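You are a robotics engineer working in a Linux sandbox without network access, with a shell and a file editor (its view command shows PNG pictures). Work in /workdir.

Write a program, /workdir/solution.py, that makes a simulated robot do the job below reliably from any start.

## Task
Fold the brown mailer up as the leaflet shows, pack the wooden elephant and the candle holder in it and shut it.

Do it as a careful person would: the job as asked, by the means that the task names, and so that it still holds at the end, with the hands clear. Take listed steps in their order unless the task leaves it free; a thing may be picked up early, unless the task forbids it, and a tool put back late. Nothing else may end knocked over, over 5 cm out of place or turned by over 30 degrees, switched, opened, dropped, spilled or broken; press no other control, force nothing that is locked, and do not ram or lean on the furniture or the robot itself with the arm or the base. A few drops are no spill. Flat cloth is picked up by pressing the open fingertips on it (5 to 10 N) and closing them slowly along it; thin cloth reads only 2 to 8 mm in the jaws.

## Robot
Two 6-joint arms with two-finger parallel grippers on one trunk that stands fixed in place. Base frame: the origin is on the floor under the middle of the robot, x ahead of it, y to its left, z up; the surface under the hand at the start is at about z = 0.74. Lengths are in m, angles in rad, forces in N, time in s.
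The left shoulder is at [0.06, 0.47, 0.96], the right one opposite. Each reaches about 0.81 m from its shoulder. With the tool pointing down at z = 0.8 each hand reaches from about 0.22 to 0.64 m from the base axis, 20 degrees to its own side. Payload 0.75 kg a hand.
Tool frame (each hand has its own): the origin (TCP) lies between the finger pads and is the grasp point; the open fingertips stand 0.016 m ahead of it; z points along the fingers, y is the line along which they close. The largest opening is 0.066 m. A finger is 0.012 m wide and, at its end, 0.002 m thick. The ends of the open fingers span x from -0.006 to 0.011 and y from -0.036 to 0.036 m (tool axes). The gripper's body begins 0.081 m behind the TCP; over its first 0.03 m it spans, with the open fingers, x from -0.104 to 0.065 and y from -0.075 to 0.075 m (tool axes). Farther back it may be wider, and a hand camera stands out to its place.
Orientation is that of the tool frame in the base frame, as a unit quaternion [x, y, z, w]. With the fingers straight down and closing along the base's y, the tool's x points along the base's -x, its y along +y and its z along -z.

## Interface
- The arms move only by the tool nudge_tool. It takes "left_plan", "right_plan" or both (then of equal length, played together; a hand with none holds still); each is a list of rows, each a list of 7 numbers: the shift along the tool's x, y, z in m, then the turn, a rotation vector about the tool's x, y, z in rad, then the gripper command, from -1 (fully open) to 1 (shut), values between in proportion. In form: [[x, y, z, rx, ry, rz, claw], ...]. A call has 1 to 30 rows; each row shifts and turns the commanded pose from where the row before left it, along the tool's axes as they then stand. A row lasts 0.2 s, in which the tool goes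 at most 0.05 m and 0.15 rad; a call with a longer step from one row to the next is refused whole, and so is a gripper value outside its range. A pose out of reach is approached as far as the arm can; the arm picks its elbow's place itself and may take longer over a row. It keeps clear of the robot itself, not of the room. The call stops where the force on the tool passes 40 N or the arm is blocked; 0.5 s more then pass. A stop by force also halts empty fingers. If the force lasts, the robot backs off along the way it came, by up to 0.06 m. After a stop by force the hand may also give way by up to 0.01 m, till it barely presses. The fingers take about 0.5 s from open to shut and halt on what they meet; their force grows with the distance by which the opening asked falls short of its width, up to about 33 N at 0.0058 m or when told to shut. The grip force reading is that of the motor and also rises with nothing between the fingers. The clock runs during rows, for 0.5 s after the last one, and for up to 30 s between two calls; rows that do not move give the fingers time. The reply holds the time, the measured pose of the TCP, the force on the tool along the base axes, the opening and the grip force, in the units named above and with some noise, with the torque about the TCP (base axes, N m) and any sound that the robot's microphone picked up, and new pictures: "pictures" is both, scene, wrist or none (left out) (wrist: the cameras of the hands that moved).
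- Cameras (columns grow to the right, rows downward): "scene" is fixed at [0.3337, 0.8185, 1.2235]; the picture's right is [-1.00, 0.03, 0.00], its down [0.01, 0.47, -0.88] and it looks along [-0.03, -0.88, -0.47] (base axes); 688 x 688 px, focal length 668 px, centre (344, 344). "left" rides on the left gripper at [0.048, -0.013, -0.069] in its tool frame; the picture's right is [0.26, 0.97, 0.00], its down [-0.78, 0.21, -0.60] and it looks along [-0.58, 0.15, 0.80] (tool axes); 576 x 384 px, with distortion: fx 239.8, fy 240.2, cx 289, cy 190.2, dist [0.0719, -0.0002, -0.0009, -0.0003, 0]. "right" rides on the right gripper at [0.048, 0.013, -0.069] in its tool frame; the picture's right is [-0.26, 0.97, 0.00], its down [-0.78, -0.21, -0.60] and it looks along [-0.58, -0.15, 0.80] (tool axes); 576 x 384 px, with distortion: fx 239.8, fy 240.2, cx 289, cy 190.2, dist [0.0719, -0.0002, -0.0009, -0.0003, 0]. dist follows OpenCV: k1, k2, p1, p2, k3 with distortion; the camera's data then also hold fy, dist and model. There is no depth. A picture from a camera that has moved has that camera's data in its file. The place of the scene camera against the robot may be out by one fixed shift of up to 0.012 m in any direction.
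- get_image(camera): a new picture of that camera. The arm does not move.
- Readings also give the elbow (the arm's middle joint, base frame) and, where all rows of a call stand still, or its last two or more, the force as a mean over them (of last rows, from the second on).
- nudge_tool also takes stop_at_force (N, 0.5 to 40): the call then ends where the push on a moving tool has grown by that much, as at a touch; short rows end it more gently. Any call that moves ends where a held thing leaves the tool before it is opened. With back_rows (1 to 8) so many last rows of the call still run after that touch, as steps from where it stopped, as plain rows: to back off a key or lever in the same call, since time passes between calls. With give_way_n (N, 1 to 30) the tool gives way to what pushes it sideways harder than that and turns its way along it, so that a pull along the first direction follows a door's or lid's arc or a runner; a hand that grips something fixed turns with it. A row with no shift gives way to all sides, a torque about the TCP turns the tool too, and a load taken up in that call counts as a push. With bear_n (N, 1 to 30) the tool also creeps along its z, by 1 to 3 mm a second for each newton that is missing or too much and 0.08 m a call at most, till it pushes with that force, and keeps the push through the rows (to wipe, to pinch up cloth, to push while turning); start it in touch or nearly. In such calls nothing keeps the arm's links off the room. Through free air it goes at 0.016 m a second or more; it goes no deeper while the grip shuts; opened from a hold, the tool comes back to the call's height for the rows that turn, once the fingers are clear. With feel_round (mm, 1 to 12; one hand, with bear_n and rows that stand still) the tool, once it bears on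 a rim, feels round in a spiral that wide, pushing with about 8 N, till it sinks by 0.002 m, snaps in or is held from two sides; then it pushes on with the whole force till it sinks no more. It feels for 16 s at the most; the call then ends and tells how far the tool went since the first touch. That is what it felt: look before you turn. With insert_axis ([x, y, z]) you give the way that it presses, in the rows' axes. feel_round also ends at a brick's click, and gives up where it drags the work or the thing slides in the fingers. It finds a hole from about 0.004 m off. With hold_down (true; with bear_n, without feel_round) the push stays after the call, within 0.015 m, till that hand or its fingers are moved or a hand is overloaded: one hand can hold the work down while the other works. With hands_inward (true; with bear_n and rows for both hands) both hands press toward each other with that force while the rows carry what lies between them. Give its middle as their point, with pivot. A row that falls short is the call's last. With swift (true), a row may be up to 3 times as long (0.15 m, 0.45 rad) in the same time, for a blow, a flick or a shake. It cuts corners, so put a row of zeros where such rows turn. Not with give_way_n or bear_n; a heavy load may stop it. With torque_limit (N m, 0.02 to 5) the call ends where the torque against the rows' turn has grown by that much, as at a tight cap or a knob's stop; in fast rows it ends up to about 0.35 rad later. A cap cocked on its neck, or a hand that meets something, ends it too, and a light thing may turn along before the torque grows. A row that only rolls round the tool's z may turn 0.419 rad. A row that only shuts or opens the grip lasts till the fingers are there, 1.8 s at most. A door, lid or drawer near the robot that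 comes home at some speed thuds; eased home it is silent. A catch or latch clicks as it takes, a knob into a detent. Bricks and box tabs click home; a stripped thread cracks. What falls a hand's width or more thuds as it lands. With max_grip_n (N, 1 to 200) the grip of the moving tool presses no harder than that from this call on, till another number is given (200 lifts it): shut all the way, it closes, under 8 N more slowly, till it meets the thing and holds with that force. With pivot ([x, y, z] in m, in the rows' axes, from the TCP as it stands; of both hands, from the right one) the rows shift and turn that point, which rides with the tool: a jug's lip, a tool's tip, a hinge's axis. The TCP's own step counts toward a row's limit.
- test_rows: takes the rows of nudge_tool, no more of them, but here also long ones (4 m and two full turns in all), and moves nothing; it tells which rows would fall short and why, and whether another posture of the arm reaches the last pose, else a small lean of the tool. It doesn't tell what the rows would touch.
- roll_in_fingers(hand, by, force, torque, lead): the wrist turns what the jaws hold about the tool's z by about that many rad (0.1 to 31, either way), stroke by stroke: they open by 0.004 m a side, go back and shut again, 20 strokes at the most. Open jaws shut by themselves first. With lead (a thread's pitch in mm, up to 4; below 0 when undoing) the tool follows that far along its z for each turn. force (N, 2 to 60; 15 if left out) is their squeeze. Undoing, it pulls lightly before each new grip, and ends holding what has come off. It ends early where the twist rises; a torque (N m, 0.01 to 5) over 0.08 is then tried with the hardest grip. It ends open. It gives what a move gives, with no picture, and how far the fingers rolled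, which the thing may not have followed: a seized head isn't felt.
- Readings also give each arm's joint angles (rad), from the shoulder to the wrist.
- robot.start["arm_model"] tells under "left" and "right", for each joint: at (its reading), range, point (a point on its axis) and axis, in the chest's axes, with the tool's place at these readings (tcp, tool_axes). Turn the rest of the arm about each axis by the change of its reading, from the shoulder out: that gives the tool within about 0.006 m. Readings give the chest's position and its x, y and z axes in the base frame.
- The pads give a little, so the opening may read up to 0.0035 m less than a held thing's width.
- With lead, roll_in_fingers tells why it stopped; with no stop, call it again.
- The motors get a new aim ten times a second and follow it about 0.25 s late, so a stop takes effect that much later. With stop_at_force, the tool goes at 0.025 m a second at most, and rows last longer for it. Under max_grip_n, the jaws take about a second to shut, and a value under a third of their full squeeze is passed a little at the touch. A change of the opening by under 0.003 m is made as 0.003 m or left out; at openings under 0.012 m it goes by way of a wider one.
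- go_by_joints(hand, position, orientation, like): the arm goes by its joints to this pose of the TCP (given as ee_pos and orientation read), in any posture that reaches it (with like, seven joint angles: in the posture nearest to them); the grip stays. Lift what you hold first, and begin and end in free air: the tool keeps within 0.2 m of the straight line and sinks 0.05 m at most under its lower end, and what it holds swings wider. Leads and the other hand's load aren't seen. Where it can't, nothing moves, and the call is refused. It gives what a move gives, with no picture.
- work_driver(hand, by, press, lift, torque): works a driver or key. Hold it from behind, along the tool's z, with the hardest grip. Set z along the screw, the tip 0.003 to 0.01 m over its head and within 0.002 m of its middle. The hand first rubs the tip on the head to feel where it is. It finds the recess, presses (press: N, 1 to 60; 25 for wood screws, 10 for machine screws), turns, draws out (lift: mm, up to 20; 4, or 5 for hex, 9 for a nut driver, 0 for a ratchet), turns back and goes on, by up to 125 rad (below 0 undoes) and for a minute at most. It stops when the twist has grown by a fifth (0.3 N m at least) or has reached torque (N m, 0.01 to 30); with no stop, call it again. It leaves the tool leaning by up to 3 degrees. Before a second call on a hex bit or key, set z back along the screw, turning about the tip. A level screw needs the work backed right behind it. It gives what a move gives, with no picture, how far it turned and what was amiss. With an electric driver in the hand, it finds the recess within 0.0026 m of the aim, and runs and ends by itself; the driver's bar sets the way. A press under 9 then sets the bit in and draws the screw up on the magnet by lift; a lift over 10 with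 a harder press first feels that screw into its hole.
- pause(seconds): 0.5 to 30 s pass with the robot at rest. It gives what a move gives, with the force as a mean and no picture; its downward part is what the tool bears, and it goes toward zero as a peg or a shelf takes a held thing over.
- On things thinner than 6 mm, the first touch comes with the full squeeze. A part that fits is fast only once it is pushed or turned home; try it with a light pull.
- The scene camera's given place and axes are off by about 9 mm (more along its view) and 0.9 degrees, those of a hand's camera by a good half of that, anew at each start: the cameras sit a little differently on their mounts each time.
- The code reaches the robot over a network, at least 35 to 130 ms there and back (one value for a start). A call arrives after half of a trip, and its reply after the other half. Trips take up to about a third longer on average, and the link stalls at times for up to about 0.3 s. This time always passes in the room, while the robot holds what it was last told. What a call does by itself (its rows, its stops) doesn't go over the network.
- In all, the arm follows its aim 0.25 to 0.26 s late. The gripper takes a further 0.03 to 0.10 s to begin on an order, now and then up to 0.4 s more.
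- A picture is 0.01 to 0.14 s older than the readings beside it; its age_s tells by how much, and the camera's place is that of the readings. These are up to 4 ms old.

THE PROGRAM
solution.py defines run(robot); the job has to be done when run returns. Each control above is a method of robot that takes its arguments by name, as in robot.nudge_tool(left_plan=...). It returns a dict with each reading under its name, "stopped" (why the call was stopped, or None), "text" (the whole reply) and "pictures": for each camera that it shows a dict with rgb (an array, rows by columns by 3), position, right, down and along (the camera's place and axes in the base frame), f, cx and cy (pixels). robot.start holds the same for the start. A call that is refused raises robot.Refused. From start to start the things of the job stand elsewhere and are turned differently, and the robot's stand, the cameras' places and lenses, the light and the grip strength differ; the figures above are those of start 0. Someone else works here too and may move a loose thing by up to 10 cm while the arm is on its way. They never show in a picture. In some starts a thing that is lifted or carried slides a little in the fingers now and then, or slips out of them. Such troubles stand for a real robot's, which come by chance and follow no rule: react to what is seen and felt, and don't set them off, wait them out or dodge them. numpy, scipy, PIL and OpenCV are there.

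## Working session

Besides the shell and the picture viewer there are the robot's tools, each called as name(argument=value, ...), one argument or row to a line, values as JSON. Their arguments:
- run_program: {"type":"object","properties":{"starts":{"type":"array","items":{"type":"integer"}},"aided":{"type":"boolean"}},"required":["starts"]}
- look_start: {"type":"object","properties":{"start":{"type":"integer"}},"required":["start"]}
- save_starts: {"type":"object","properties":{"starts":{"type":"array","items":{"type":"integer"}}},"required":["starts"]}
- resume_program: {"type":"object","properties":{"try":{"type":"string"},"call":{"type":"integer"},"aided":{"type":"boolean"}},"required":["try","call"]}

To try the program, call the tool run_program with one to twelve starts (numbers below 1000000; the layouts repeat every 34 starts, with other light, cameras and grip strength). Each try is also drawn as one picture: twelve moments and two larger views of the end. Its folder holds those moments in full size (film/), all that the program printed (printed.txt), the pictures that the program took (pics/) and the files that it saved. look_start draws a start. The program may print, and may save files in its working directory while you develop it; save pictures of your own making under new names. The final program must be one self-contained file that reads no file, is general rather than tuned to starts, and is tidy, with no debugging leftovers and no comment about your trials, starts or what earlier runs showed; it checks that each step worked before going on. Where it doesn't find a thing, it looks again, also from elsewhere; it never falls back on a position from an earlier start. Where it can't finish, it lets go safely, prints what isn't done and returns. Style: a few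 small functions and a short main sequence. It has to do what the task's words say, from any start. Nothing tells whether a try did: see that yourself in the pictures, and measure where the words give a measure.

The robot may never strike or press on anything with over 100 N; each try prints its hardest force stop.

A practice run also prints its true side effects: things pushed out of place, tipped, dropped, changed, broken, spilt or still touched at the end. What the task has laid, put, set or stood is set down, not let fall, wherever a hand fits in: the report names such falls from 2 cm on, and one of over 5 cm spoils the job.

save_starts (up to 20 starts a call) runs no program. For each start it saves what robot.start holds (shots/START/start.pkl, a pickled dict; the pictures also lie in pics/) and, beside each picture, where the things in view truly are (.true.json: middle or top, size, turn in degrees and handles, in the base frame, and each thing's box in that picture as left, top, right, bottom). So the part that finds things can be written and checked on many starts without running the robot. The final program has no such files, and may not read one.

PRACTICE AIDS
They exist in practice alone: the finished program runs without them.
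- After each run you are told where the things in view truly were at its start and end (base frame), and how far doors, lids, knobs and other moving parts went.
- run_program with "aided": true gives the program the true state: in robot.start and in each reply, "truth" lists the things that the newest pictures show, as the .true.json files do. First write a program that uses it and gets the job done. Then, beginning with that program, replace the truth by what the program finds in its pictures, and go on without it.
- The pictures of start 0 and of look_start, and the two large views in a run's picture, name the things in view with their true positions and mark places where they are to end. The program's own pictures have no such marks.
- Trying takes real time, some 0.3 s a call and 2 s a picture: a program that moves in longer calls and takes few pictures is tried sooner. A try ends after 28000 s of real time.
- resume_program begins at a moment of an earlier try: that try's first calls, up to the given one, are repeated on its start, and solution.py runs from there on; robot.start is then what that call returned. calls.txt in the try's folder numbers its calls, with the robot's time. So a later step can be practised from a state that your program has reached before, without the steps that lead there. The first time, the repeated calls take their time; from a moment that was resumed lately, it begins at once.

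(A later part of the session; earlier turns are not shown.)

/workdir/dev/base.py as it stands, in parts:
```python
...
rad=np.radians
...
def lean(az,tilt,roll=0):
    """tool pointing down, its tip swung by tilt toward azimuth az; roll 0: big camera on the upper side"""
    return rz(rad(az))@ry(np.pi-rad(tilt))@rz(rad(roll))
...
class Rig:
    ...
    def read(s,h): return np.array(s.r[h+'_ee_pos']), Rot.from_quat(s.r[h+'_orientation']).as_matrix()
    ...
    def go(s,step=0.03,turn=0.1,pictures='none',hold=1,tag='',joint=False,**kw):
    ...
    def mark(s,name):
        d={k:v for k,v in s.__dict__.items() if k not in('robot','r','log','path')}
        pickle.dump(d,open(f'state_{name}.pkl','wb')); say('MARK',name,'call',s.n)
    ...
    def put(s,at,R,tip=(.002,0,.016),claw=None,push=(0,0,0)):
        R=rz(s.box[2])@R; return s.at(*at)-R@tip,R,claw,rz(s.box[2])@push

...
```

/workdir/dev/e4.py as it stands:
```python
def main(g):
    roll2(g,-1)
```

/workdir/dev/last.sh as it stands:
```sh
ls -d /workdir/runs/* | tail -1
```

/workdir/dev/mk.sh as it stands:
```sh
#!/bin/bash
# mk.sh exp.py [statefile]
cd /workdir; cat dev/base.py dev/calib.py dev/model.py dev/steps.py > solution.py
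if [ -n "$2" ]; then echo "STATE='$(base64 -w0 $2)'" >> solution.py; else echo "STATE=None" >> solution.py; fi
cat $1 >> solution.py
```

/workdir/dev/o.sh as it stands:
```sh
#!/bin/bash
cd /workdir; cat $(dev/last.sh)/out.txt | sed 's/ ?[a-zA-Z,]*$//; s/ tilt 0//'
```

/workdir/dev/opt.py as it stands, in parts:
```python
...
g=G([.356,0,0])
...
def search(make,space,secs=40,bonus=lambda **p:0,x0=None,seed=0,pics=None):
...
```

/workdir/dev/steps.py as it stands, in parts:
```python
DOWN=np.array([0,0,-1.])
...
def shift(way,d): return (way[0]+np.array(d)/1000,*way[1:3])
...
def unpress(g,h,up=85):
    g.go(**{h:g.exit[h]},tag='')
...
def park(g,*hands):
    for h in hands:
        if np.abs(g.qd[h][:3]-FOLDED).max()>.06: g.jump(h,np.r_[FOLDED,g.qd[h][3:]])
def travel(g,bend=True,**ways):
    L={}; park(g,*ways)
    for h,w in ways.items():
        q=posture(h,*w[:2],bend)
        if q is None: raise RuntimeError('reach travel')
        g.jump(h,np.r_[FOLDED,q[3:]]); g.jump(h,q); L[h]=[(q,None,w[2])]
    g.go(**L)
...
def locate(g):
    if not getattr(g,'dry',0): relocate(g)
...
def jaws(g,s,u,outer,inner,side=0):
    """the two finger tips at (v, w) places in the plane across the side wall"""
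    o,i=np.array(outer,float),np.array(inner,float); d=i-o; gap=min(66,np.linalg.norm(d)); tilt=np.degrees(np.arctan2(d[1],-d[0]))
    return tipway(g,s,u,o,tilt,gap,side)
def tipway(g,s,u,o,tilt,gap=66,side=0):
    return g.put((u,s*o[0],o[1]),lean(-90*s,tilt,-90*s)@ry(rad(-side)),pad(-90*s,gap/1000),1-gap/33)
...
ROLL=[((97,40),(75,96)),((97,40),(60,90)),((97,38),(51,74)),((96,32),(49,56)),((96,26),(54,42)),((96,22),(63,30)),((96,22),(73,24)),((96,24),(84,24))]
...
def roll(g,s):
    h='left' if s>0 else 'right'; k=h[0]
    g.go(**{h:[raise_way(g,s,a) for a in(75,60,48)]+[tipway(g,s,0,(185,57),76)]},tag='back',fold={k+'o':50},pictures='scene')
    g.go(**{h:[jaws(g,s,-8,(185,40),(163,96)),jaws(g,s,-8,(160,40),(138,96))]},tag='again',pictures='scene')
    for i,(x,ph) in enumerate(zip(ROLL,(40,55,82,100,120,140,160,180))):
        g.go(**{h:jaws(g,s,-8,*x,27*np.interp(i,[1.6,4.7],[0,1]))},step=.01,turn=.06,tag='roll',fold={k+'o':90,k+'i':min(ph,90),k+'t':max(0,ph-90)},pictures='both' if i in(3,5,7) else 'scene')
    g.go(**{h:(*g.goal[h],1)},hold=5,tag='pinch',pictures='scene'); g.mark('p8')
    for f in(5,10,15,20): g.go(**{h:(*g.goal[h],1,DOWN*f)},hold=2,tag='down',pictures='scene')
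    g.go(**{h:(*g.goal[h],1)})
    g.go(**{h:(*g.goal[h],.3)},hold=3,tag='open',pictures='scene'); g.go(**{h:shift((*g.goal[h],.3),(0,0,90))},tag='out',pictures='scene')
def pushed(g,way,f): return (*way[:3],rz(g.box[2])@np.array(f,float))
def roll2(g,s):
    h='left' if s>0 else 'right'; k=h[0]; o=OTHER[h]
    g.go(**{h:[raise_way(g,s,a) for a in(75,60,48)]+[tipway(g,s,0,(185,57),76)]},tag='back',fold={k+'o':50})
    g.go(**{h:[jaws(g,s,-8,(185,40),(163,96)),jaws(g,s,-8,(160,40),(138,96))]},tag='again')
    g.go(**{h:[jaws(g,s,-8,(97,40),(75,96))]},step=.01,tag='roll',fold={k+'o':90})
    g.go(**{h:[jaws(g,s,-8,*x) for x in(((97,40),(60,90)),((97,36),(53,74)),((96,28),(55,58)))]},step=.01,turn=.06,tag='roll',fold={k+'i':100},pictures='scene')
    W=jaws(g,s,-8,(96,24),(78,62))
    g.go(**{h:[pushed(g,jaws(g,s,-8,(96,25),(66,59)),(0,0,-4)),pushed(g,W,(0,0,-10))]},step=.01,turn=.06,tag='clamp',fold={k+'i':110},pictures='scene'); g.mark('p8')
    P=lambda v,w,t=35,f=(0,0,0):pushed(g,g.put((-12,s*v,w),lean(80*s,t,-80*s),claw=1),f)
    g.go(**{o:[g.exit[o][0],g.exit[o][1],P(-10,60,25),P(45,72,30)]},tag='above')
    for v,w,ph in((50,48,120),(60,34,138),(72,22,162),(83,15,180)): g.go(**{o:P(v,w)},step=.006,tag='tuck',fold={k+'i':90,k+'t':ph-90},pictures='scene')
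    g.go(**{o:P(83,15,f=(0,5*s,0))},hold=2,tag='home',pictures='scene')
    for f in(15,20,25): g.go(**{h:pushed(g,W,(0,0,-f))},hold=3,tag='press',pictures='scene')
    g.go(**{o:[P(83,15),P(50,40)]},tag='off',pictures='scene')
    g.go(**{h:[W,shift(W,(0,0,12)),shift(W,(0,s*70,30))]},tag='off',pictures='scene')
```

```bash
cd /workdir; cat > /tmp/o6.py <<'E'
exec(open('/workdir/dev/opt.py').read())
g.box[0]=.39
import sys
def make(hu,haz,ht,hr,u,t0):
    F=[];fo=dict(B=84,F=84,lid=4,lw=15,rw=15,rfe=88,rbe=88,lfe=88,lbe=88,ro=90,rt=90,ri=90,lo=90);T=['l.lo','l.li','l.lt','l.lfe','l.lbe','r.lo','r.li','r.lt','r.lfe','r.lbe']
    for v,w,ph,t in((45,60,110,t0),(60,34,138,ht),(83,15,180,ht)):
        F.append(({'left':jaws(g,1,u,(96,24),(78,62)),'right':g.put((hu,v,w),lean(haz,t,hr),claw=1)},dict(fo,li=min(ph,120),lt=max(0,ph-120)),T))
    return F
search(make,dict(hu=(-25,25),haz=(50,120),ht=(15,55),t0=(15,55),hr=(-130,130),u=(-20,20)),70,lambda u,hu,**k:-abs(u)*.1-abs(hu)*.1,pics=[0,2],seed=int(sys.argv[1]))
E
python /tmp/o6.py 1 & python /tmp/o6.py 0; wait
```

```text
802 8.3 {'hu': -23, 'haz': 87, 'ht': 32, 't0': 33, 'hr': -112, 'u': 12}
   r.limit=7@0 l.rail/table=15@0 hands=16@2 r.sing=17@1 r.cam/lid=19@2 r.finger/F=21@2 l.rail/lw=21@0 [ 0.5  0.8  1.9  1.8  0.9 -1. ] [ 1.   0.9  1.2  0.5  0.6 -2.9]
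800 9.2 {'hu': -18, 'haz': 74, 'ht': 29, 't0': 27, 'hr': -121, 'u': 12}
   l.rail/table=15@0 hands=15@2 r.finger/F=19@2 l.rail/lw=21@0 l.finger/lw=22@0 r.cam/lid=23@2 r.sing=24@1 [ 0.5  0.8  1.9  1.8  0.9 -1. ] [ 1.   0.9  1.2  0.3  0.6 -2.6]
```

```bash
cd /workdir; python - <<'E'
s=open('dev/steps.py').read()
a=s.index('def roll2');b=s[a:]
b=b.replace("jaws(g,s,-8,","jaws(g,s,6,").replace("t=35,f","t=29,f").replace("g.put((-12,s*v,w),lean(80*s,t,-80*s),claw=1)","g.put((-18,s*v,w),lean(74*s,t,-121*s),claw=1)").replace("((96,28),(55,58))","((96,26),(56,60))")
open('dev/steps.py','w').write(s[:a]+b)
E
dev/mk.sh dev/e4.py runs/038_start5/state_p7.pkl; python dev/dry.py clamp home
```

```text
calls 221
0 back (5) r.finger/ri=0@2
3 roll (11) r.bigcam/rw=1@10
4 clamp (8) r.finger/ri=0@6 r.finger/rt=1@7
8 tuck (3) hands=17@2
9 tuck (3) l.finger/ri=0@2 hands=15@2
```

resume_program(
  try="038_start5",
  call=205,
  aided=true,
)

```text
start 5: the program ran to its end; ended at 519 s after 18 calls; force stops 0; side effects: none; picture: runs/044_start5/film.png
truly, at the start (base frame, m): brown mailer middle [0.315, -0.041, 0.741], turned -87.0 degrees; wooden elephant middle [0.385, 0.263, 0.748], turned -159.0 degrees; brown mailer inside top [0.319, -0.04, 0.743], turned -87.0 degrees; candle holder middle [0.342, -0.339, 0.75], turned -90.0 degrees; brown mailer right inner wall middle [0.325, -0.231, 0.741], turned to 0.0 degrees (shut 90.0, open 0.0); brown mailer right wall top middle [0.323, -0.198, 0.741], turned to 0.0 degrees (shut 90.0, open 0.0); brown mailer right back ear middle [0.409, -0.152, 0.741], turned to 0.0 degrees (shut 90.0, open 0.0); brown mailer right outer wall middle [0.321, -0.164, 0.741], turned to -0.0 degrees (shut 90.0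, open 0.0); brown mailer right lid wing middle [0.498, -0.136, 0.741], turned to 0.0 degrees (shut 90.0, open 0.0); brown mailer right front ear middle [0.233, -0.161, 0.741], turned to -0.0 degrees (shut 90.0, open 0.0); brown mailer left outer wall middle [0.308, 0.083, 0.741], turned to -0.0 degrees (shut 90.0, open 0.0); brown mailer left wall top middle [0.306, 0.117, 0.741], turned to 0.0 degrees (shut 90.0, open 0.0); brown mailer left front ear middle [0.22, 0.071, 0.741], turned to -0.0 degrees (shut 90.0, open 0.0); brown mailer left inner wall middle [0.304, 0.15, 0.741], turned to 0.0 degrees (shut 90.0, open 0.0); brown mailer back wall middle [0.404, -0.036, 0.741], turned to -0.0 degrees (shut 90.0, open 0.0); brown mailer left back ear middle [0.397, 0.08, 0.741], turned to 0.0 degrees (shut 90.0, open 0.0)
truly, at the end (base frame, m): brown mailer middle [0.412, -0.003, 0.741], turned -90.0 degrees; wooden elephant middle [0.265, 0.448, 0.748], turned -160.0 degrees; brown mailer inside top [0.416, -0.003, 0.743], turned -90.0 degrees; candle holder middle [0.264, -0.451, 0.75], turned -90.0 degrees; brown mailer right wall top middle [0.411, -0.135, 0.792], turned to 29.9 degrees (shut 90.0, open 0.0); brown mailer front wall middle [0.347, -0.002, 0.771], turned to 79.6 degrees (shut 90.0, open 0.0); brown mailer right inner wall middle [0.411, -0.109, 0.809], turned to 72.7 degrees (shut 90.0, open 0.0); brown mailer right front ear middle [0.372, -0.093, 0.775], turned to 87.3 degrees (shut 90.0, open 0.0); brown mailer right outer wall middle [0.411, -0.115, 0.765], turned to 50.7 degrees (shut 90.0, open 0.0); brown mailer right back ear middle [0.451, -0.097, 0.776], turned to 81.3 degrees (shut 90.0, open 0.0); brown mailer back wall middle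 [0.478, -0.003, 0.771], turned to 76.4 degrees (shut 90.0, open 0.0); brown mailer right lid wing middle [0.493, -0.107, 0.859], turned to 14.3 degrees (shut 90.0, open 0.0); brown mailer left front ear middle [0.373, 0.095, 0.775], turned to 73.6 degrees (shut 90.0, open 0.0); brown mailer lid middle [0.499, -0.003, 0.857], turned to -0.5 degrees (shut 90.0, open 0.0); brown mailer left back ear middle [0.453, 0.087, 0.776], turned to 89.2 degrees (shut 90.0, open 0.0); brown mailer left outer wall middle [0.413, 0.121, 0.742], turned to 0.6 degrees (shut 90.0, open 0.0)
truly, parts that move: brown mailer right inner wall turns from 90 (shut) to 0 (open) degrees: 0 at the start, 0 to 131.3 on the way, 72.7 at the end; brown mailer right wall top turns from 90 (shut) to 0 (open) degrees: 0 at the start, 0 to 55.5 on the way, 29.9 at the end; brown mailer right back ear turns from 90 (shut) to 0 (open) degrees: 0 at the start, 0 to 98.6 on the way, 81.3 at the end; brown mailer right outer wall turns from 90 (shut) to 0 (open) degrees: -0 at the start, -0 to 92 on the way, 50.7 at the end; brown mailer right lid wing turns from 90 (shut) to 0 (open) degrees: 0 at the start, 0 to 14.3 on the way, 14.3 at the end; brown mailer right front ear turns from 90 (shut) to 0 (open) degrees: -0 at the start, -0 to 101.8 on the way, 87.3 at the end; brown mailer left outer wall turns from 90 (shut) to 0 (open) degrees: -0 at the start, -0.8 to 0.6 on the way, 0.6 at the end; brown mailer left wall top turns from 90 (shut) to 0 (open) degrees: 0 at the start, 0 to 0 on the way, -0 at the end
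```

```bash
cd /workdir; dev/o.sh | tail -15
```

```text
#210 clamp |r e[ 1  1 -2] r1 F[ 5  7 10] w45  || rfe=89 rbe=88 ro=83 rt=8 ri=109
MARK p8 call 210
#211 above |l e[-1  1 -2] r0 F[-8  9  2] w0  || [0.402, 0.005, 0.743] 1 tilt 1
#212 tuck |l e[1 0 1] r0 F[-9 12  4] w0  || ri=112
#213 tuck |l e[ 4  1 10] r1 F[-10  19  12] w0  || [0.405, -0.002, 0.742] 2 ro=86 rt=4 ri=119
#214 tuck |l e[3 1 3] r0 F[-8 15  6] w0  || [0.406, -0.003, 0.75] 2 tilt 5 B=81 rbe=90 ro=90 rt=15 ri=131
#215 tuck |l e[3 1 2] r0 F[-10  16   6] w0  || [0.406, -0.004, 0.755] 2 tilt 8 rt=37 ri=125
#216 home |l e[-1 -4  2] r0 F[-9 17  4] w0  || [0.405, -0.004, 0.756] 2 tilt 9 rt=45 ri=123
  slipped in row 4
  slipped in row 1
#219 press |r e[ -2 -11 -17] r2 F[ 2 -4 14] w40  || [0.403, -0.011, 0.774] 3 tilt 21 rt=51 ri=116
#220 press |r e[ -3 -10 -17] r3 F[ 3 -4 17] w40  || rt=53
#221 press |r e[ -3 -10 -17] r3 F[ 6 -2 22] w39  || rt=56 ri=112
#222 off |l e[-1  2 -4] r0 F[  8 -12  -5] w0  || [0.403, -0.011, 0.772] 3 tilt 19 lfe=56 ro=88 rt=48 ri=98
#223 off |r e[-3 -1 -3] r0 F[ 7  2 -7] w42  || [0.412, -0.003, 0.741] 0 B=76 lfe=74 rfe=87 rbe=81 ro=51 rt=30 ri=73
```

```bash
cd /workdir; cat >> dev/steps.py <<'E'
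def side2(g,s):
    h='left' if s>0 else 'right'; k=h[0]; o=OTHER[h]
    G=lambda w,c,u=-60,f=0:g.put((u,-45*s,w),lean(90*s,5,180),claw=c,push=DOWN*f)
    travel(g,**{o:G(110,-.1,-65)}); travel(g,**{h:tipway(g,s,-10,(250,60),57)})
    g.go(**{o:[G(70,-.1,-65),G(30,-.1,-65)]},tag='astride'); g.go(**{o:G(30,1,-62)},hold=4,tag='grip'); g.go(**{o:G(55,1)},tag='lift',pictures='scene')
    g.go(**{h:[tipway(g,s,-10,(245,12),57),tipway(g,s,-10,(235,1),57),tipway(g,s,-10,(215,1),57),tipway(g,s,-10,(195,1),57)]},tag='under',pictures='scene')
    g.go(**{o:[G(30,1),G(30,1,f=8)]},step=.008,tag='down',fold={k+'o':8},pictures='scene'); g.mark('p7')
    def arc(a): return tipway(g,s,-10,(93.3+102*np.cos(rad(a))+2*np.sin(rad(a)),1+102*np.sin(rad(a))),np.interp(a,[0,50],[57,70]))
    for A in((4,8,12,20,30,45),(60,70,80,90)): g.go(**{h:[arc(a) for a in A]},tag='raise',fold={k+'o':A[-1]},pictures='scene')
    for ph in(15,30,50,75,100): g.go(**{h:tipway(g,s,-10,(94-42*np.sin(rad(ph)),64+42*np.cos(rad(ph))),np.interp(ph,[0,100],[70,50]))},step=.008,tag='bend',fold={k+'t':ph},pictures='scene')
    g.go(**{h:[tipway(g,s,-10,(70,100),60),tipway(g,s,-10,(120,110),65),tipway(g,s,-10,(185,80),70)]},tag='back',fold={k+'t':55,k+'o':50},pictures='scene'); g.mark('p8')
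def roll3(g,s):
    h='left' if s>0 else 'right'; k=h[0]
    g.go(**{h:[jaws(g,s,-8,(185,40),(163,96)),jaws(g,s,-8,(160,40),(138,96))]},tag='again',pictures='scene')
    for i,(x,ph) in enumerate(zip(ROLL,(55,60,82,100,120,140,160,180))):
        g.go(**{h:jaws(g,s,-8,*x,27*np.interp(i,[1.6,4.7],[0,1]))},step=.01,turn=.06,tag='roll',fold={k+'o':90,k+'t':min(ph,90),k+'i':max(0,ph-90)},pictures='scene')
    g.go(**{h:(*g.goal[h],1)},hold=5,tag='pinch',pictures='scene')
    g.go(**{h:(*g.goal[h],.3)},hold=3,tag='open',pictures='scene'); g.go(**{h:shift((*g.goal[h],.3),(0,0,90))},tag='out',pictures='scene')
E
cat > dev/e4.py <<'E'
def main(g):
    g.fold.update(F=70,B=70)
    unpress(g,'left'); park(g,'left'); locate(g)
    side2(g,1); roll3(g,1)
E
dev/mk.sh dev/e4.py runs/037_start5/state_p6.pkl; python dev/dry.py q | tail -40
```

```text
    1  [ 0.6 -0.3  2.   0.1  1.  -0.9] [ 0.5 -0.3  1.9 -1.7 -0.8 -0.8]
    2  [ 0.6 -0.3  2.   0.1  1.  -0.9] [ 0.6 -0.3  2.   0.1  1.1  2.5]
    3  [ 0.6 -0.3  2.   0.1  1.  -0.9] [1.  0.6 1.3 0.1 1.1 2.5]
    4  [ 0.6 -0.3  2.   0.1  1.  -0.9] [1.  0.6 1.3 0.1 1.1 2.5]
    5  [ 0.6 -0.3  2.   1.4  1.  -0.9] [1.  0.6 1.3 0.1 1.1 2.5]
    6  [ 0.2  0.5  2.1  1.4  1.  -0.9] [1.  0.6 1.3 0.1 1.1 2.5]
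    7  [ 0.2  0.5  2.1  1.4  1.  -0.9] [1.  0.6 1.3 0.1 1.1 2.5]
    8 astride [ 0.2  0.5  2.1  1.4  1.  -0.9] [1.  0.7 1.4 0.1 0.9 2.5]
    9 grip [ 0.2  0.5  2.1  1.4  1.  -0.9] [1.  0.7 1.4 0.1 0.9 2.5]
    10 lift [ 0.2  0.5  2.1  1.4  1.  -0.9] [1.  0.7 1.4 0.1 1.  2.5]
11 under (5) l.finger/table=2@4 l.finger/li=0@4
    11 under [ 0.3  0.7  2.1  1.6  0.9 -1.1] [1.  0.7 1.4 0.1 1.  2.5]
    12 down [ 0.3  0.7  2.1  1.6  0.9 -1.1] [1.  0.7 1.4 0.1 0.9 2.5]
    13 raise [ 0.3  0.5  2.1  1.7  1.1 -1. ] [1.  0.7 1.4 0.1 0.9 2.5]
14 raise (4) l.finger/li=1@0
    14 raise [ 0.5  0.5  2.   1.8  1.  -0.9] [1.  0.7 1.4 0.1 0.9 2.5]
    15 bend [ 0.5  0.5  1.9  1.7  0.9 -0.8] [1.  0.7 1.4 0.1 0.9 2.5]
    16 bend [ 0.6  0.5  1.9  1.7  0.9 -0.8] [1.  0.7 1.4 0.1 0.9 2.5]
    17 bend [ 0.6  0.5  1.9  1.6  0.8 -0.7] [1.  0.7 1.4 0.1 0.9 2.5]
18 bend (3) hands=16@2
    18 bend [ 0.6  0.6  1.8  1.5  0.7 -0.5] [1.  0.7 1.4 0.1 0.9 2.5]
19 bend (3) l.bigcam/lw=1@2 hands=15@2 l.finger/li=0@2
    19 bend [ 0.7  0.6  1.8  1.4  0.6 -0.4] [1.  0.7 1.4 0.1 0.9 2.5]
    20 back [ 0.3  0.5  2.1  1.6  1.1 -1. ] [1.  0.7 1.4 0.1 0.9 2.5]
    21 again [ 0.3  0.7  2.   1.7  1.1 -1.1] [1.  0.7 1.4 0.1 0.9 2.5]
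    22 roll [ 0.5  0.7  1.9  1.8  1.  -1.1] [1.  0.7 1.4 0.1 0.9 2.5]
    23 roll [ 0.6  0.6  1.9  1.6  0.7 -0.7] [1.  0.7 1.4 0.1 0.9 2.5]
    24 roll [ 0.7  0.6  1.8  1.1  0.5 -0.2] [1.  0.7 1.4 0.1 0.9 2.5]
    25 roll [0.8 0.5 1.8 0.5 0.3 0.4] [1.  0.7 1.4 0.1 0.9 2.5]
    26 roll [ 0.9  0.6  1.8 -0.3  0.3  1.2] [1.  0.7 1.4 0.1 0.9 2.5]
27 roll (3) hands=11@2 l.finger/li=0@2
    27 roll [ 1.   0.6  1.8 -0.8  0.4  1.7] [1.  0.7 1.4 0.1 0.9 2.5]
28 roll (3) hands=3@2
    28 roll [ 1.   0.6  1.7 -0.7  0.6  1.6] [1.  0.7 1.4 0.1 0.9 2.5]
29 roll (2) hands=1@0
    29 roll [ 1.   0.7  1.7 -0.7  0.7  1.5] [1.  0.7 1.4 0.1 0.9 2.5]
30 pinch (1) l.finger/lfe=0@0 l.finger/lo=0@0 l.finger/lt=0@0 l.finger/li=0@0
    30 pinch [ 1.   0.7  1.7 -0.7  0.7  1.5] [1.  0.7 1.4 0.1 0.9 2.5]
    31 open [ 1.   0.7  1.7 -0.7  0.7  1.5] [1.  0.7 1.4 0.1 0.9 2.5]
    32 out [ 1.   0.5  1.6 -0.5  0.9  1.3] [1.  0.7 1.4 0.1 0.9 2.5]
```

```bash
cd /workdir; ls; ls dev runs | head -100; wc -l dev/*.py; cat dev/e4.py; cat dev/mk.sh
```

```text
dev
pics
runs
shots
solution.py
start0
tab.py
dev:
base.py
cal.pkl
calib.py
check.py
core.py
dry.py
e1.py
e2.py
e3.py
e4.py
e5.py
errfit.py
geo.py
kp.py
last.sh
lib0.py
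mk.sh
model.py
mont.py
o.sh
opt.py
steps.py
templ.py
vis0.py

runs:
002_start1
004_start5
005_start22
005_start39
005_start5
006_start5
007_start5
008_start5
009_start0
010_start5
011_start5
012_start5
013_start5
014_start5
015_start5
016_start5
017_start5
018_start5
019_start5
020_start5
021_start5
022_start5
023_start5
024_start5
024_start6
025_start5
026_start5
027_start5
028_start5
029_start5
030_start5
031_start5
032_start5
033_start5
034_start5
035_start5
036_start5
037_start5
038_start5
039_start5
040_start5
041_start5
042_start5
043_start5
044_start5
  193 dev/base.py
   73 dev/calib.py
   65 dev/check.py
   90 dev/core.py
   27 dev/dry.py
   12 dev/e1.py
   18 dev/e2.py
    7 dev/e3.py
    4 dev/e4.py
   16 dev/e5.py
   31 dev/errfit.py
   30 dev/geo.py
   14 dev/kp.py
   34 dev/lib0.py
   21 dev/model.py
   11 dev/mont.py
   47 dev/opt.py
  195 dev/steps.py
   35 dev/templ.py
   83 dev/vis0.py
 1006 total
def main(g):
    g.fold.update(F=70,B=70)
    unpress(g,'left'); park(g,'left'); locate(g)
    side2(g,1); roll3(g,1)
#!/bin/bash
# mk.sh exp.py [statefile]
cd /workdir; cat dev/base.py dev/calib.py dev/model.py dev/steps.py > solution.py
if [ -n "$2" ]; then echo "STATE='$(base64 -w0 $2)'" >> solution.py; else echo "STATE=None" >> solution.py; fi
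cat $1 >> solution.py
```

```bash
cd /workdir; cat dev/base.py
```

```text
import numpy as np, cv2, pickle, time, re
from scipy.spatial.transform import Rotation as Rot
from scipy.ndimage import map_coordinates
from scipy.optimize import least_squares
np.set_printoptions(precision=4, suppress=True, linewidth=200)
HANDS=('left','right'); SIDE={'left':1,'right':-1}; OTHER={'left':'right','right':'left'}
TABLE=0.74
UP=np.array([0,0,1.])
rad=np.radians
def unit(v):
    v=np.asarray(v,float); return v/np.linalg.norm(v)
def frame(z,y):
    z=unit(z); y=np.asarray(y,float); y=unit(y-z*(y@z)); return np.column_stack([np.cross(y,z),y,z])
def rx(a): c,s=np.cos(a),np.sin(a); return np.array([[1,0,0],[0,c,-s],[0,s,c]])
def ry(a): c,s=np.cos(a),np.sin(a); return np.array([[c,0,s],[0,1,0],[-s,0,c]])
def rz(a): c,s=np.cos(a),np.sin(a); return np.array([[c,-s,0],[s,c,0],[0,0,1]])
def rotv(v): return Rot.from_rotvec(v).as_matrix()
def logr(R): return Rot.from_matrix(R).as_rotvec()
def lean(az,tilt,roll=0):
    """tool pointing down, its tip swung by tilt toward azimuth az; roll 0: big camera on the upper side"""
    return rz(rad(az))@ry(np.pi-rad(tilt))@rz(rad(roll))
UPPER,BEND,FORE,HANDL=0.30585,0.1960,0.3,0.2
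LIM=np.array([[-3.054,3.054],[-1.815,1.221],[0.035,3.106],[-3.054,3.054],[-1.832,2.199],[-3.054,3.054]])
GAIN=np.array([100,265,265,40,70,25.])
def shoulder(h): return np.array([0.06,0.47*SIDE[h],0.96])
def fk(h,q,full=False):
    s=-SIDE[h]; A=rz(s*q[0]); e=shoulder(h)+A@ry(q[1]+BEND)@UP*UPPER
    B=A@ry(q[1]+q[2]); w=e+B@UP*FORE
    C=B@rz(s*q[3]); D=C@ry(q[4]); R=D@rz(s*q[5]); p=w+R@UP*HANDL
    if full: return p,R,[shoulder(h),shoulder(h),e,e,w,w],[s*UP,A[:,1],A[:,1],s*B[:,2],C[:,1],s*R[:,2]]
    return p,R
def ik(h,p,R,near=None):
    s=-SIDE[h]; w=p-R[:,2]*HANDL-shoulder(h); d=np.linalg.norm(w)
    c=(d*d-UPPER**2-FORE**2)/(2*UPPER*FORE)
    if abs(c)>1: return None
    k=np.arccos(c); head=np.arctan2(w[1],w[0])
    q2=np.arctan2(np.hypot(w[0],w[1]),w[2])-np.arctan2(FORE*np.sin(k),UPPER+FORE*np.cos(k))-BEND; q3=k+BEND
    M=(rz(head)@ry(q2+q3)).T@R
    q5=np.arccos(np.clip(M[2,2],-1,1)); a=np.arctan2(M[1,2],M[0,2]); b=np.arctan2(M[2,1],-M[2,0])
    wrap=lambda x:(x+np.pi)%(2*np.pi)-np.pi
    Q=[np.array([s*head,q2,q3,s*a,q5,s*b]),np.array([s*head,q2,q3,wrap(s*a+np.pi),-q5,wrap(s*b+np.pi)])]
    if near is None: return Q[0]
    return min(Q,key=lambda q:np.abs(q-near).sum())
def margin(q): return -1 if q is None else min((q-LIM[:,0]).min(),(LIM[:,1]-q).min())
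def jac(h,q):
    p,R,pts,ax=fk(h,q,True);return np.array([np.r_[np.cross(a,p-c),a] for a,c in zip(ax,pts)]).T
def reach(h,p,R,q,stiff=0.):
    """joints near q for a pose; the lean gives a little where the wrist is stretched straight"""
    e=ik(h,p,R,q)
    if e is None: return None
    if abs(e[4])>.3 and abs(e[3]-q[3])<.6: return e
    q0=q; q=np.r_[e[:3],q[3],q[4],q[5]]; W=np.array([50,50,50,1,1,1.])
    for _ in range(25):
        P,Q=fk(h,q); J=jac(h,q)*W[:,None]; r=np.r_[p-P,logr(R@Q.T)]*W; A=J.T@J+np.eye(6)*1e-3; b=J.T@r
        k=max(0,.3-abs(q[4]))**2; A[3,3]+=k; b[3]+=k*(q0[3]-q[3]); d=np.linalg.solve(A,b); q=q+d*min(1,.4/np.abs(d).max())
        if np.abs(d).max()<1e-5: break
    return q
def posture(h,p,R,bend=True):
    e=ik(h,p,R,np.zeros(6))
    if e is None: return None
    a=ik(h,p,R); b=np.r_[a[:3],(a[3]+2*np.pi)%(2*np.pi)-np.pi,-a[4],(a[5]+2*np.pi)%(2*np.pi)-np.pi]
    if bend is not True: return a if bend>0 else b
    e=min((a,b),key=lambda q:abs(q[3])+.7*abs(q[5]))
    if abs(e[4])<.3: return reach(h,p,R,np.r_[e[:3],0,e[4]*np.cos(e[3]),(e[3]+e[5]+np.pi)%(2*np.pi)-np.pi])
    return e
def deadband(q):
    """command minus position of each joint while it runs down / up"""
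    _,R,_,ax=fk('right',q,True); hang=np.cross(UP,R[:,2]); fore=3.7*np.sin(q[1]+q[2]); upper=5.2*np.sin(q[1]+BEND)+fore
    sag=np.array([0,3.7*upper,1.8*fore,5.5*hang@ax[3],5*hang@ax[4],0]); rub=np.array([2.8,3*abs(upper),2.4*abs(fore),3.2,3.5,3.2])
    return (-sag-rub)/1000,(rub-sag)/1000
def truth(r): return {t['name'].replace('brown mailer ',''):t for t in r.get('truth',[])}
SHORT={'front wall':'F','back wall':'B','left front ear':'lfe','right front ear':'rfe','left back ear':'lbe','right back ear':'rbe','left outer wall':'lo','left wall top':'lt','left inner wall':'li','right outer wall':'ro','right wall top':'rt','right inner wall':'ri','lid':'lid','left lid wing':'lw','right lid wing':'rw','tuck flap':'tk'}
def tline(r):
    T=truth(r); m=T.get('brown mailer')
    return (f"{m['centre']} {m['yaw']+90:.0f} tilt {m['tilt']} " if m else '')+' '.join(f"{v}={T[k]['now']:.0f}" for k,v in SHORT.items() if k in T and abs(T[k]['now'])>0.4)+' ?'+','.join(v for k,v in SHORT.items() if k not in T)
OUT=open('out.txt','w') if 'NOOUT' not in globals() else None
def say(*a): print(*a,file=OUT,flush=True)
class Rig:
    def __init__(s,robot):
        s.robot=robot; s.r=robot.start; s.log=[]; s.bias={h:(np.zeros(3),np.eye(3)) for h in HANDS}; s.n=0; s.qd={}
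        s.off={h:np.zeros(6) for h in HANDS}; s.mount={h:np.zeros(6) for h in HANDS}
        s.qc={h:s.q(h) for h in HANDS}; s.qd=dict(s.qc); s.cmd={h:s.read(h) for h in HANDS}; s.goal=dict(s.cmd); s.claw={h:-1. for h in HANDS}; s.push={h:np.zeros(3) for h in HANDS}
    def read(s,h): return np.array(s.r[h+'_ee_pos']), Rot.from_quat(s.r[h+'_orientation']).as_matrix()
    def q(s,h): return reach(h,*s.read(h),np.delete(s.r[h+'_joint angles'],2))
    def pose(s,h): return fk(h,s.q(h)+s.off[h])
    def go(s,step=0.03,turn=0.1,pictures='none',hold=1,tag='',joint=False,**kw):
        T={h:kw.pop(h) for h in HANDS if h in kw}
        T={h:(v if isinstance(v,list) else [v]) for h,v in T.items()}
        m=max(map(len,T.values())); plans={h:[] for h in T}; s.fold=dict(getattr(s,'fold',{}),**kw.pop('fold',{}))
        qd={h:s.qd.get(h,s.q(h)+s.off[h]) for h in T}; path={h:[] for h in T}
        for k in range(m):
            W={h:list(v[min(k,len(v)-1)]) for h,v in T.items()}; n=1; q0={h:path[h][-1][0] if path[h] else qd[h] for h in T}; Q={}
            for h,w in W.items():
                w+=[None,(0,0,0)][len(w)-2:]
                if w[1] is None: Q[h]=w[0]; w[:2]=fk(h,w[0])
                elif joint:
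                    Q[h]=posture(h,*w[:2],joint)
                    if Q[h] is None: raise RuntimeError(f'reach {h} {tag} {k}')
                n=max(n,int(np.ceil(np.linalg.norm(w[0]-s.goal[h][0])/step-1e-6)),int(np.ceil(np.linalg.norm(logr(s.goal[h][1].T@w[1]))/turn-1e-6)))
                if h in Q:
                    P=[fk(h,q0[h]+(Q[h]-q0[h])*t) for t in np.linspace(0,1,11)]
                    n=max(n,int(np.ceil(10*max(max(np.linalg.norm(b[0]-a[0])/.04,np.linalg.norm(logr(a[1].T@b[1]))/.13) for a,b in zip(P,P[1:])))),int(np.ceil(np.abs(Q[h]-q0[h]).max()/.16)))
            for h,w in W.items():
                p0,R0=s.goal[h]; rv=logr(R0.T@w[1]); c0=s.claw[h]; c1=c0 if w[2] is None else w[2]; f0=s.push[h]; f1=np.array(w[3],float); q=q0[h]
                for i in range(1,n+1):
                    q=q0[h]+(Q[h]-q0[h])*i/n if h in Q else reach(h,p0+(w[0]-p0)*i/n,R0@rotv(rv*i/n),q)
                    if q is None or margin(q-s.off[h])<0.02: raise RuntimeError(f'reach {h} {tag} {k} {i} {q}')
                    path[h].append((q,c0+(c1-c0)*i/n,f0+(f1-f0)*i/n))
                s.goal[h]=(np.array(w[0],float),w[1]); s.claw[h]=c1; s.push[h]=f1
        aims={h:[] for h in T}
        for h in T:
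            for q,c,f in path[h]:
                dq=q-qd[h]; lo,hi=deadband(q); o=s.qc[h]-qd[h]+s.off[h]
                o=o+np.clip(np.where(dq>0,hi,lo)-o,-8*abs(dq),8*abs(dq))
                qd[h]=q; s.qc[h]=q-s.off[h]+o; aims[h].append((*fk(h,s.qc[h]+jac(h,q)[:3].T@f/GAIN),c))
            aims[h]+=[aims[h][-1]]*hold
        s.path=path; s.qd.update(qd)
        while len(aims[h]):
            plans={k+'_plan':s.rows(k,v[:30]) for k,v in aims.items()}
            s.r=s.robot.nudge_tool(**plans,pictures=pictures if len(aims[h])<=30 else 'none',**kw); s.n+=1; done=30
            why=s.r['stopped'] or ''
            if 'left the tool' in why:
                done=int(re.search(r'row (\d+)',why).group(1))-1; say('  slipped in row',done+1)
                for k in HANDS:
                    aims.setdefault(k,[(*fk(k,s.aim(k)),s.claw[k])]*len(aims[h])); s.rebase(k)
            elif why or 'out of reach' in s.r['text']:
                s.report(tag,T)
                for h in HANDS: s.sync(h)
                if 'stop_at_force' in kw and 'out of reach' not in s.r['text']: return s.r
                raise RuntimeError('stopped')
            aims={k:v[done:] for k,v in aims.items()}
        s.report(tag,T)
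        return s.r
    def rows(s,h,aims):
        out=[]
        for p,R,c in aims:
            pc,Rc=s.cmd[h]; dp,dR=s.bias[h]; d=Rc.T@(p-dp-pc); r=logr(Rc.T@dR.T@R); f=min(1,.0495/(np.linalg.norm(d)+1e-9),.149/(np.linalg.norm(r)+1e-9)); d*=f; r*=f
            out.append([*map(float,d),*map(float,r),float(np.clip(c,-1,1))]); s.cmd[h]=(pc+Rc@d,Rc@rotv(r))
        return out
    def jump(s,h,q,depth=0):
        q0=s.qd[h]; lo,hi=deadband(q); o=s.qc[h]-q0+s.off[h]; o=np.clip(o+8*(q-q0),lo,hi); qc=q-s.off[h]+o; p,R=fk(h,qc)
        try: s.r=s.robot.go_by_joints(hand=h,position=p.tolist(),orientation=Rot.from_matrix(R).as_quat().tolist(),like=np.insert(qc,2,0).tolist()); s.n+=1
        except s.robot.Refused as e:
            say('refused',h,q0,q,str(e)[:80]); s.n+=1
            if depth>2: raise
            s.jump(h,(q0+q)/2,depth+1); return s.jump(h,q,depth+1)
        s.cmd[h]=(p,R); s.bias[h]=np.zeros(3),np.eye(3); s.qc[h]=qc; s.qd[h]=q; s.goal[h]=fk(h,q); s.push[h]=np.zeros(3)
        s.path={h:[(q0+(q-q0)*t,s.claw[h]) for t in np.linspace(0,1,15)]}; s.report('jump' if np.abs(s.q(h)-qc).max()>.08 else '',[h])
        if s.r['stopped']: raise RuntimeError('jump stopped')
    def aim(s,h): return s.qc[h]+jac(h,s.qd[h])[:3].T@s.push[h]/GAIN
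    def rebase(s,h):
        q=s.q(h); q=q+np.mean(deadband(q),0); (p,R),(P,Q)=s.read(h),fk(h,q); s.cmd[h]=p,R; s.bias[h]=P-p,Q@R.T; return q
    def sync(s,h): s.qc[h]=s.rebase(h); s.qd[h]=s.q(h)+s.off[h]; s.goal[h]=s.pose(h); s.push[h]=np.zeros(3)
    def report(s,tag,hands):
        o=f"#{s.n} {tag}"
        for h in hands:
            p,R=s.goal[h]; q,Q=s.pose(h)
            o+=f" |{h[0]} e{((q-p)*1000).round().astype(int)} r{np.degrees(np.linalg.norm(logr(Q@R.T))):.0f}{' Q4!%.1f'%(s.q(h)[3]-s.qc[h][3]) if abs(s.q(h)[3]-s.qc[h][3])>.1 else ''} F{np.round(s.r[h+'_wrist_force']).astype(int)} w{s.r[h+'_grip_width']*1000:.0f}"
        extra=[l for l in s.r['text'].split('\n') if not l.startswith(('time','left_','right_','chest','left joints','right joints','stops so'))]
        if tag or s.r['stopped'] or extra: say(o,(s.r['stopped'] or '')[:90],*[x[:150] for x in extra if not x.startswith('stop')],'||',brief(s))
        s.log.append(dict(s.r,n=s.n,tag=tag,qc=dict(s.qc),goal=dict(s.goal),cmd=dict(s.cmd),pictures={k:{a:b for a,b in v.items() if a!='rgb'} for k,v in s.r.get('pictures',{}).items()}))
    def mark(s,name):
        d={k:v for k,v in s.__dict__.items() if k not in('robot','r','log','path')}
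        pickle.dump(d,open(f'state_{name}.pkl','wb')); say('MARK',name,'call',s.n)
    def restore(s,blob):
        import base64; s.__dict__.update(pickle.loads(base64.b64decode(blob)))
        for h in HANDS: s.qd.setdefault(h,reach(h,*s.goal[h],s.qc[h]))
    def save(s): pickle.dump(s.log,open('log.pkl','wb'))
    def at(s,u,v,w): return np.array([s.box[0],s.box[1],TABLE])+rz(s.box[2])@[u/1000,v/1000,w/1000]
    def tool(s,u,v,w,az,tilt,roll=0,tip=(0,0,.016),claw=None): return s.put((u,v,w),lean(az,tilt,roll),tip,claw)
    def put(s,at,R,tip=(.002,0,.016),claw=None,push=(0,0,0)):
        R=rz(s.box[2])@R; return s.at(*at)-R@tip,R,claw,rz(s.box[2])@push

def run(robot):
    g=Rig(robot)
    try:
        if STATE: g.restore(STATE)
        main(g)
    except Exception as e:
        import traceback; say(repr(e),[f.name+str(f.lineno) for f in traceback.extract_tb(e.__traceback__)])
    g.save()
def wait(g,t,tag=None): g.r=g.robot.pause(seconds=t);g.n+=1;g.report(tag or f'wait {t}',[])
def ang(g,k):
    T=truth(g.r); n=[a for a,b in SHORT.items() if b==k][0]; return T[n]['now'] if n in T else np.nan
def err(g,h): return (rz(-g.box[2])@(g.pose(h)[0]-g.goal[h][0])*1000)
def relocate(g,shift=(.0074,.0002,-.002)):
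    m=truth(g.r).get('brown mailer')
    if m: g.box=np.array([*m['centre'][:2],rad(m['yaw']+90)])+shift
def brief(s):
    t=tline(s.r).split(' ?')[0].replace(' tilt 0','').split(); seen=getattr(s,'seen',{}); k=[i for i,x in enumerate(t) if '=' in x]; k=k[0] if k else len(t)
    head=' '.join(t[:k]); now=dict(x.split('=') for x in t[k:]); T=truth(s.r); now.update({v:'0' for n,v in SHORT.items() if n in T and v not in now})
    o=([head] if head!=seen.get('head') else [])+[f'{a}={b}' for a,b in now.items() if abs(int(b)-int(seen.get(a,0)))>1]
    s.seen=dict(seen,head=head,**{a:b for a,b in now.items() if abs(int(b)-int(seen.get(a,0)))>1}); return ' '.join(o)
```

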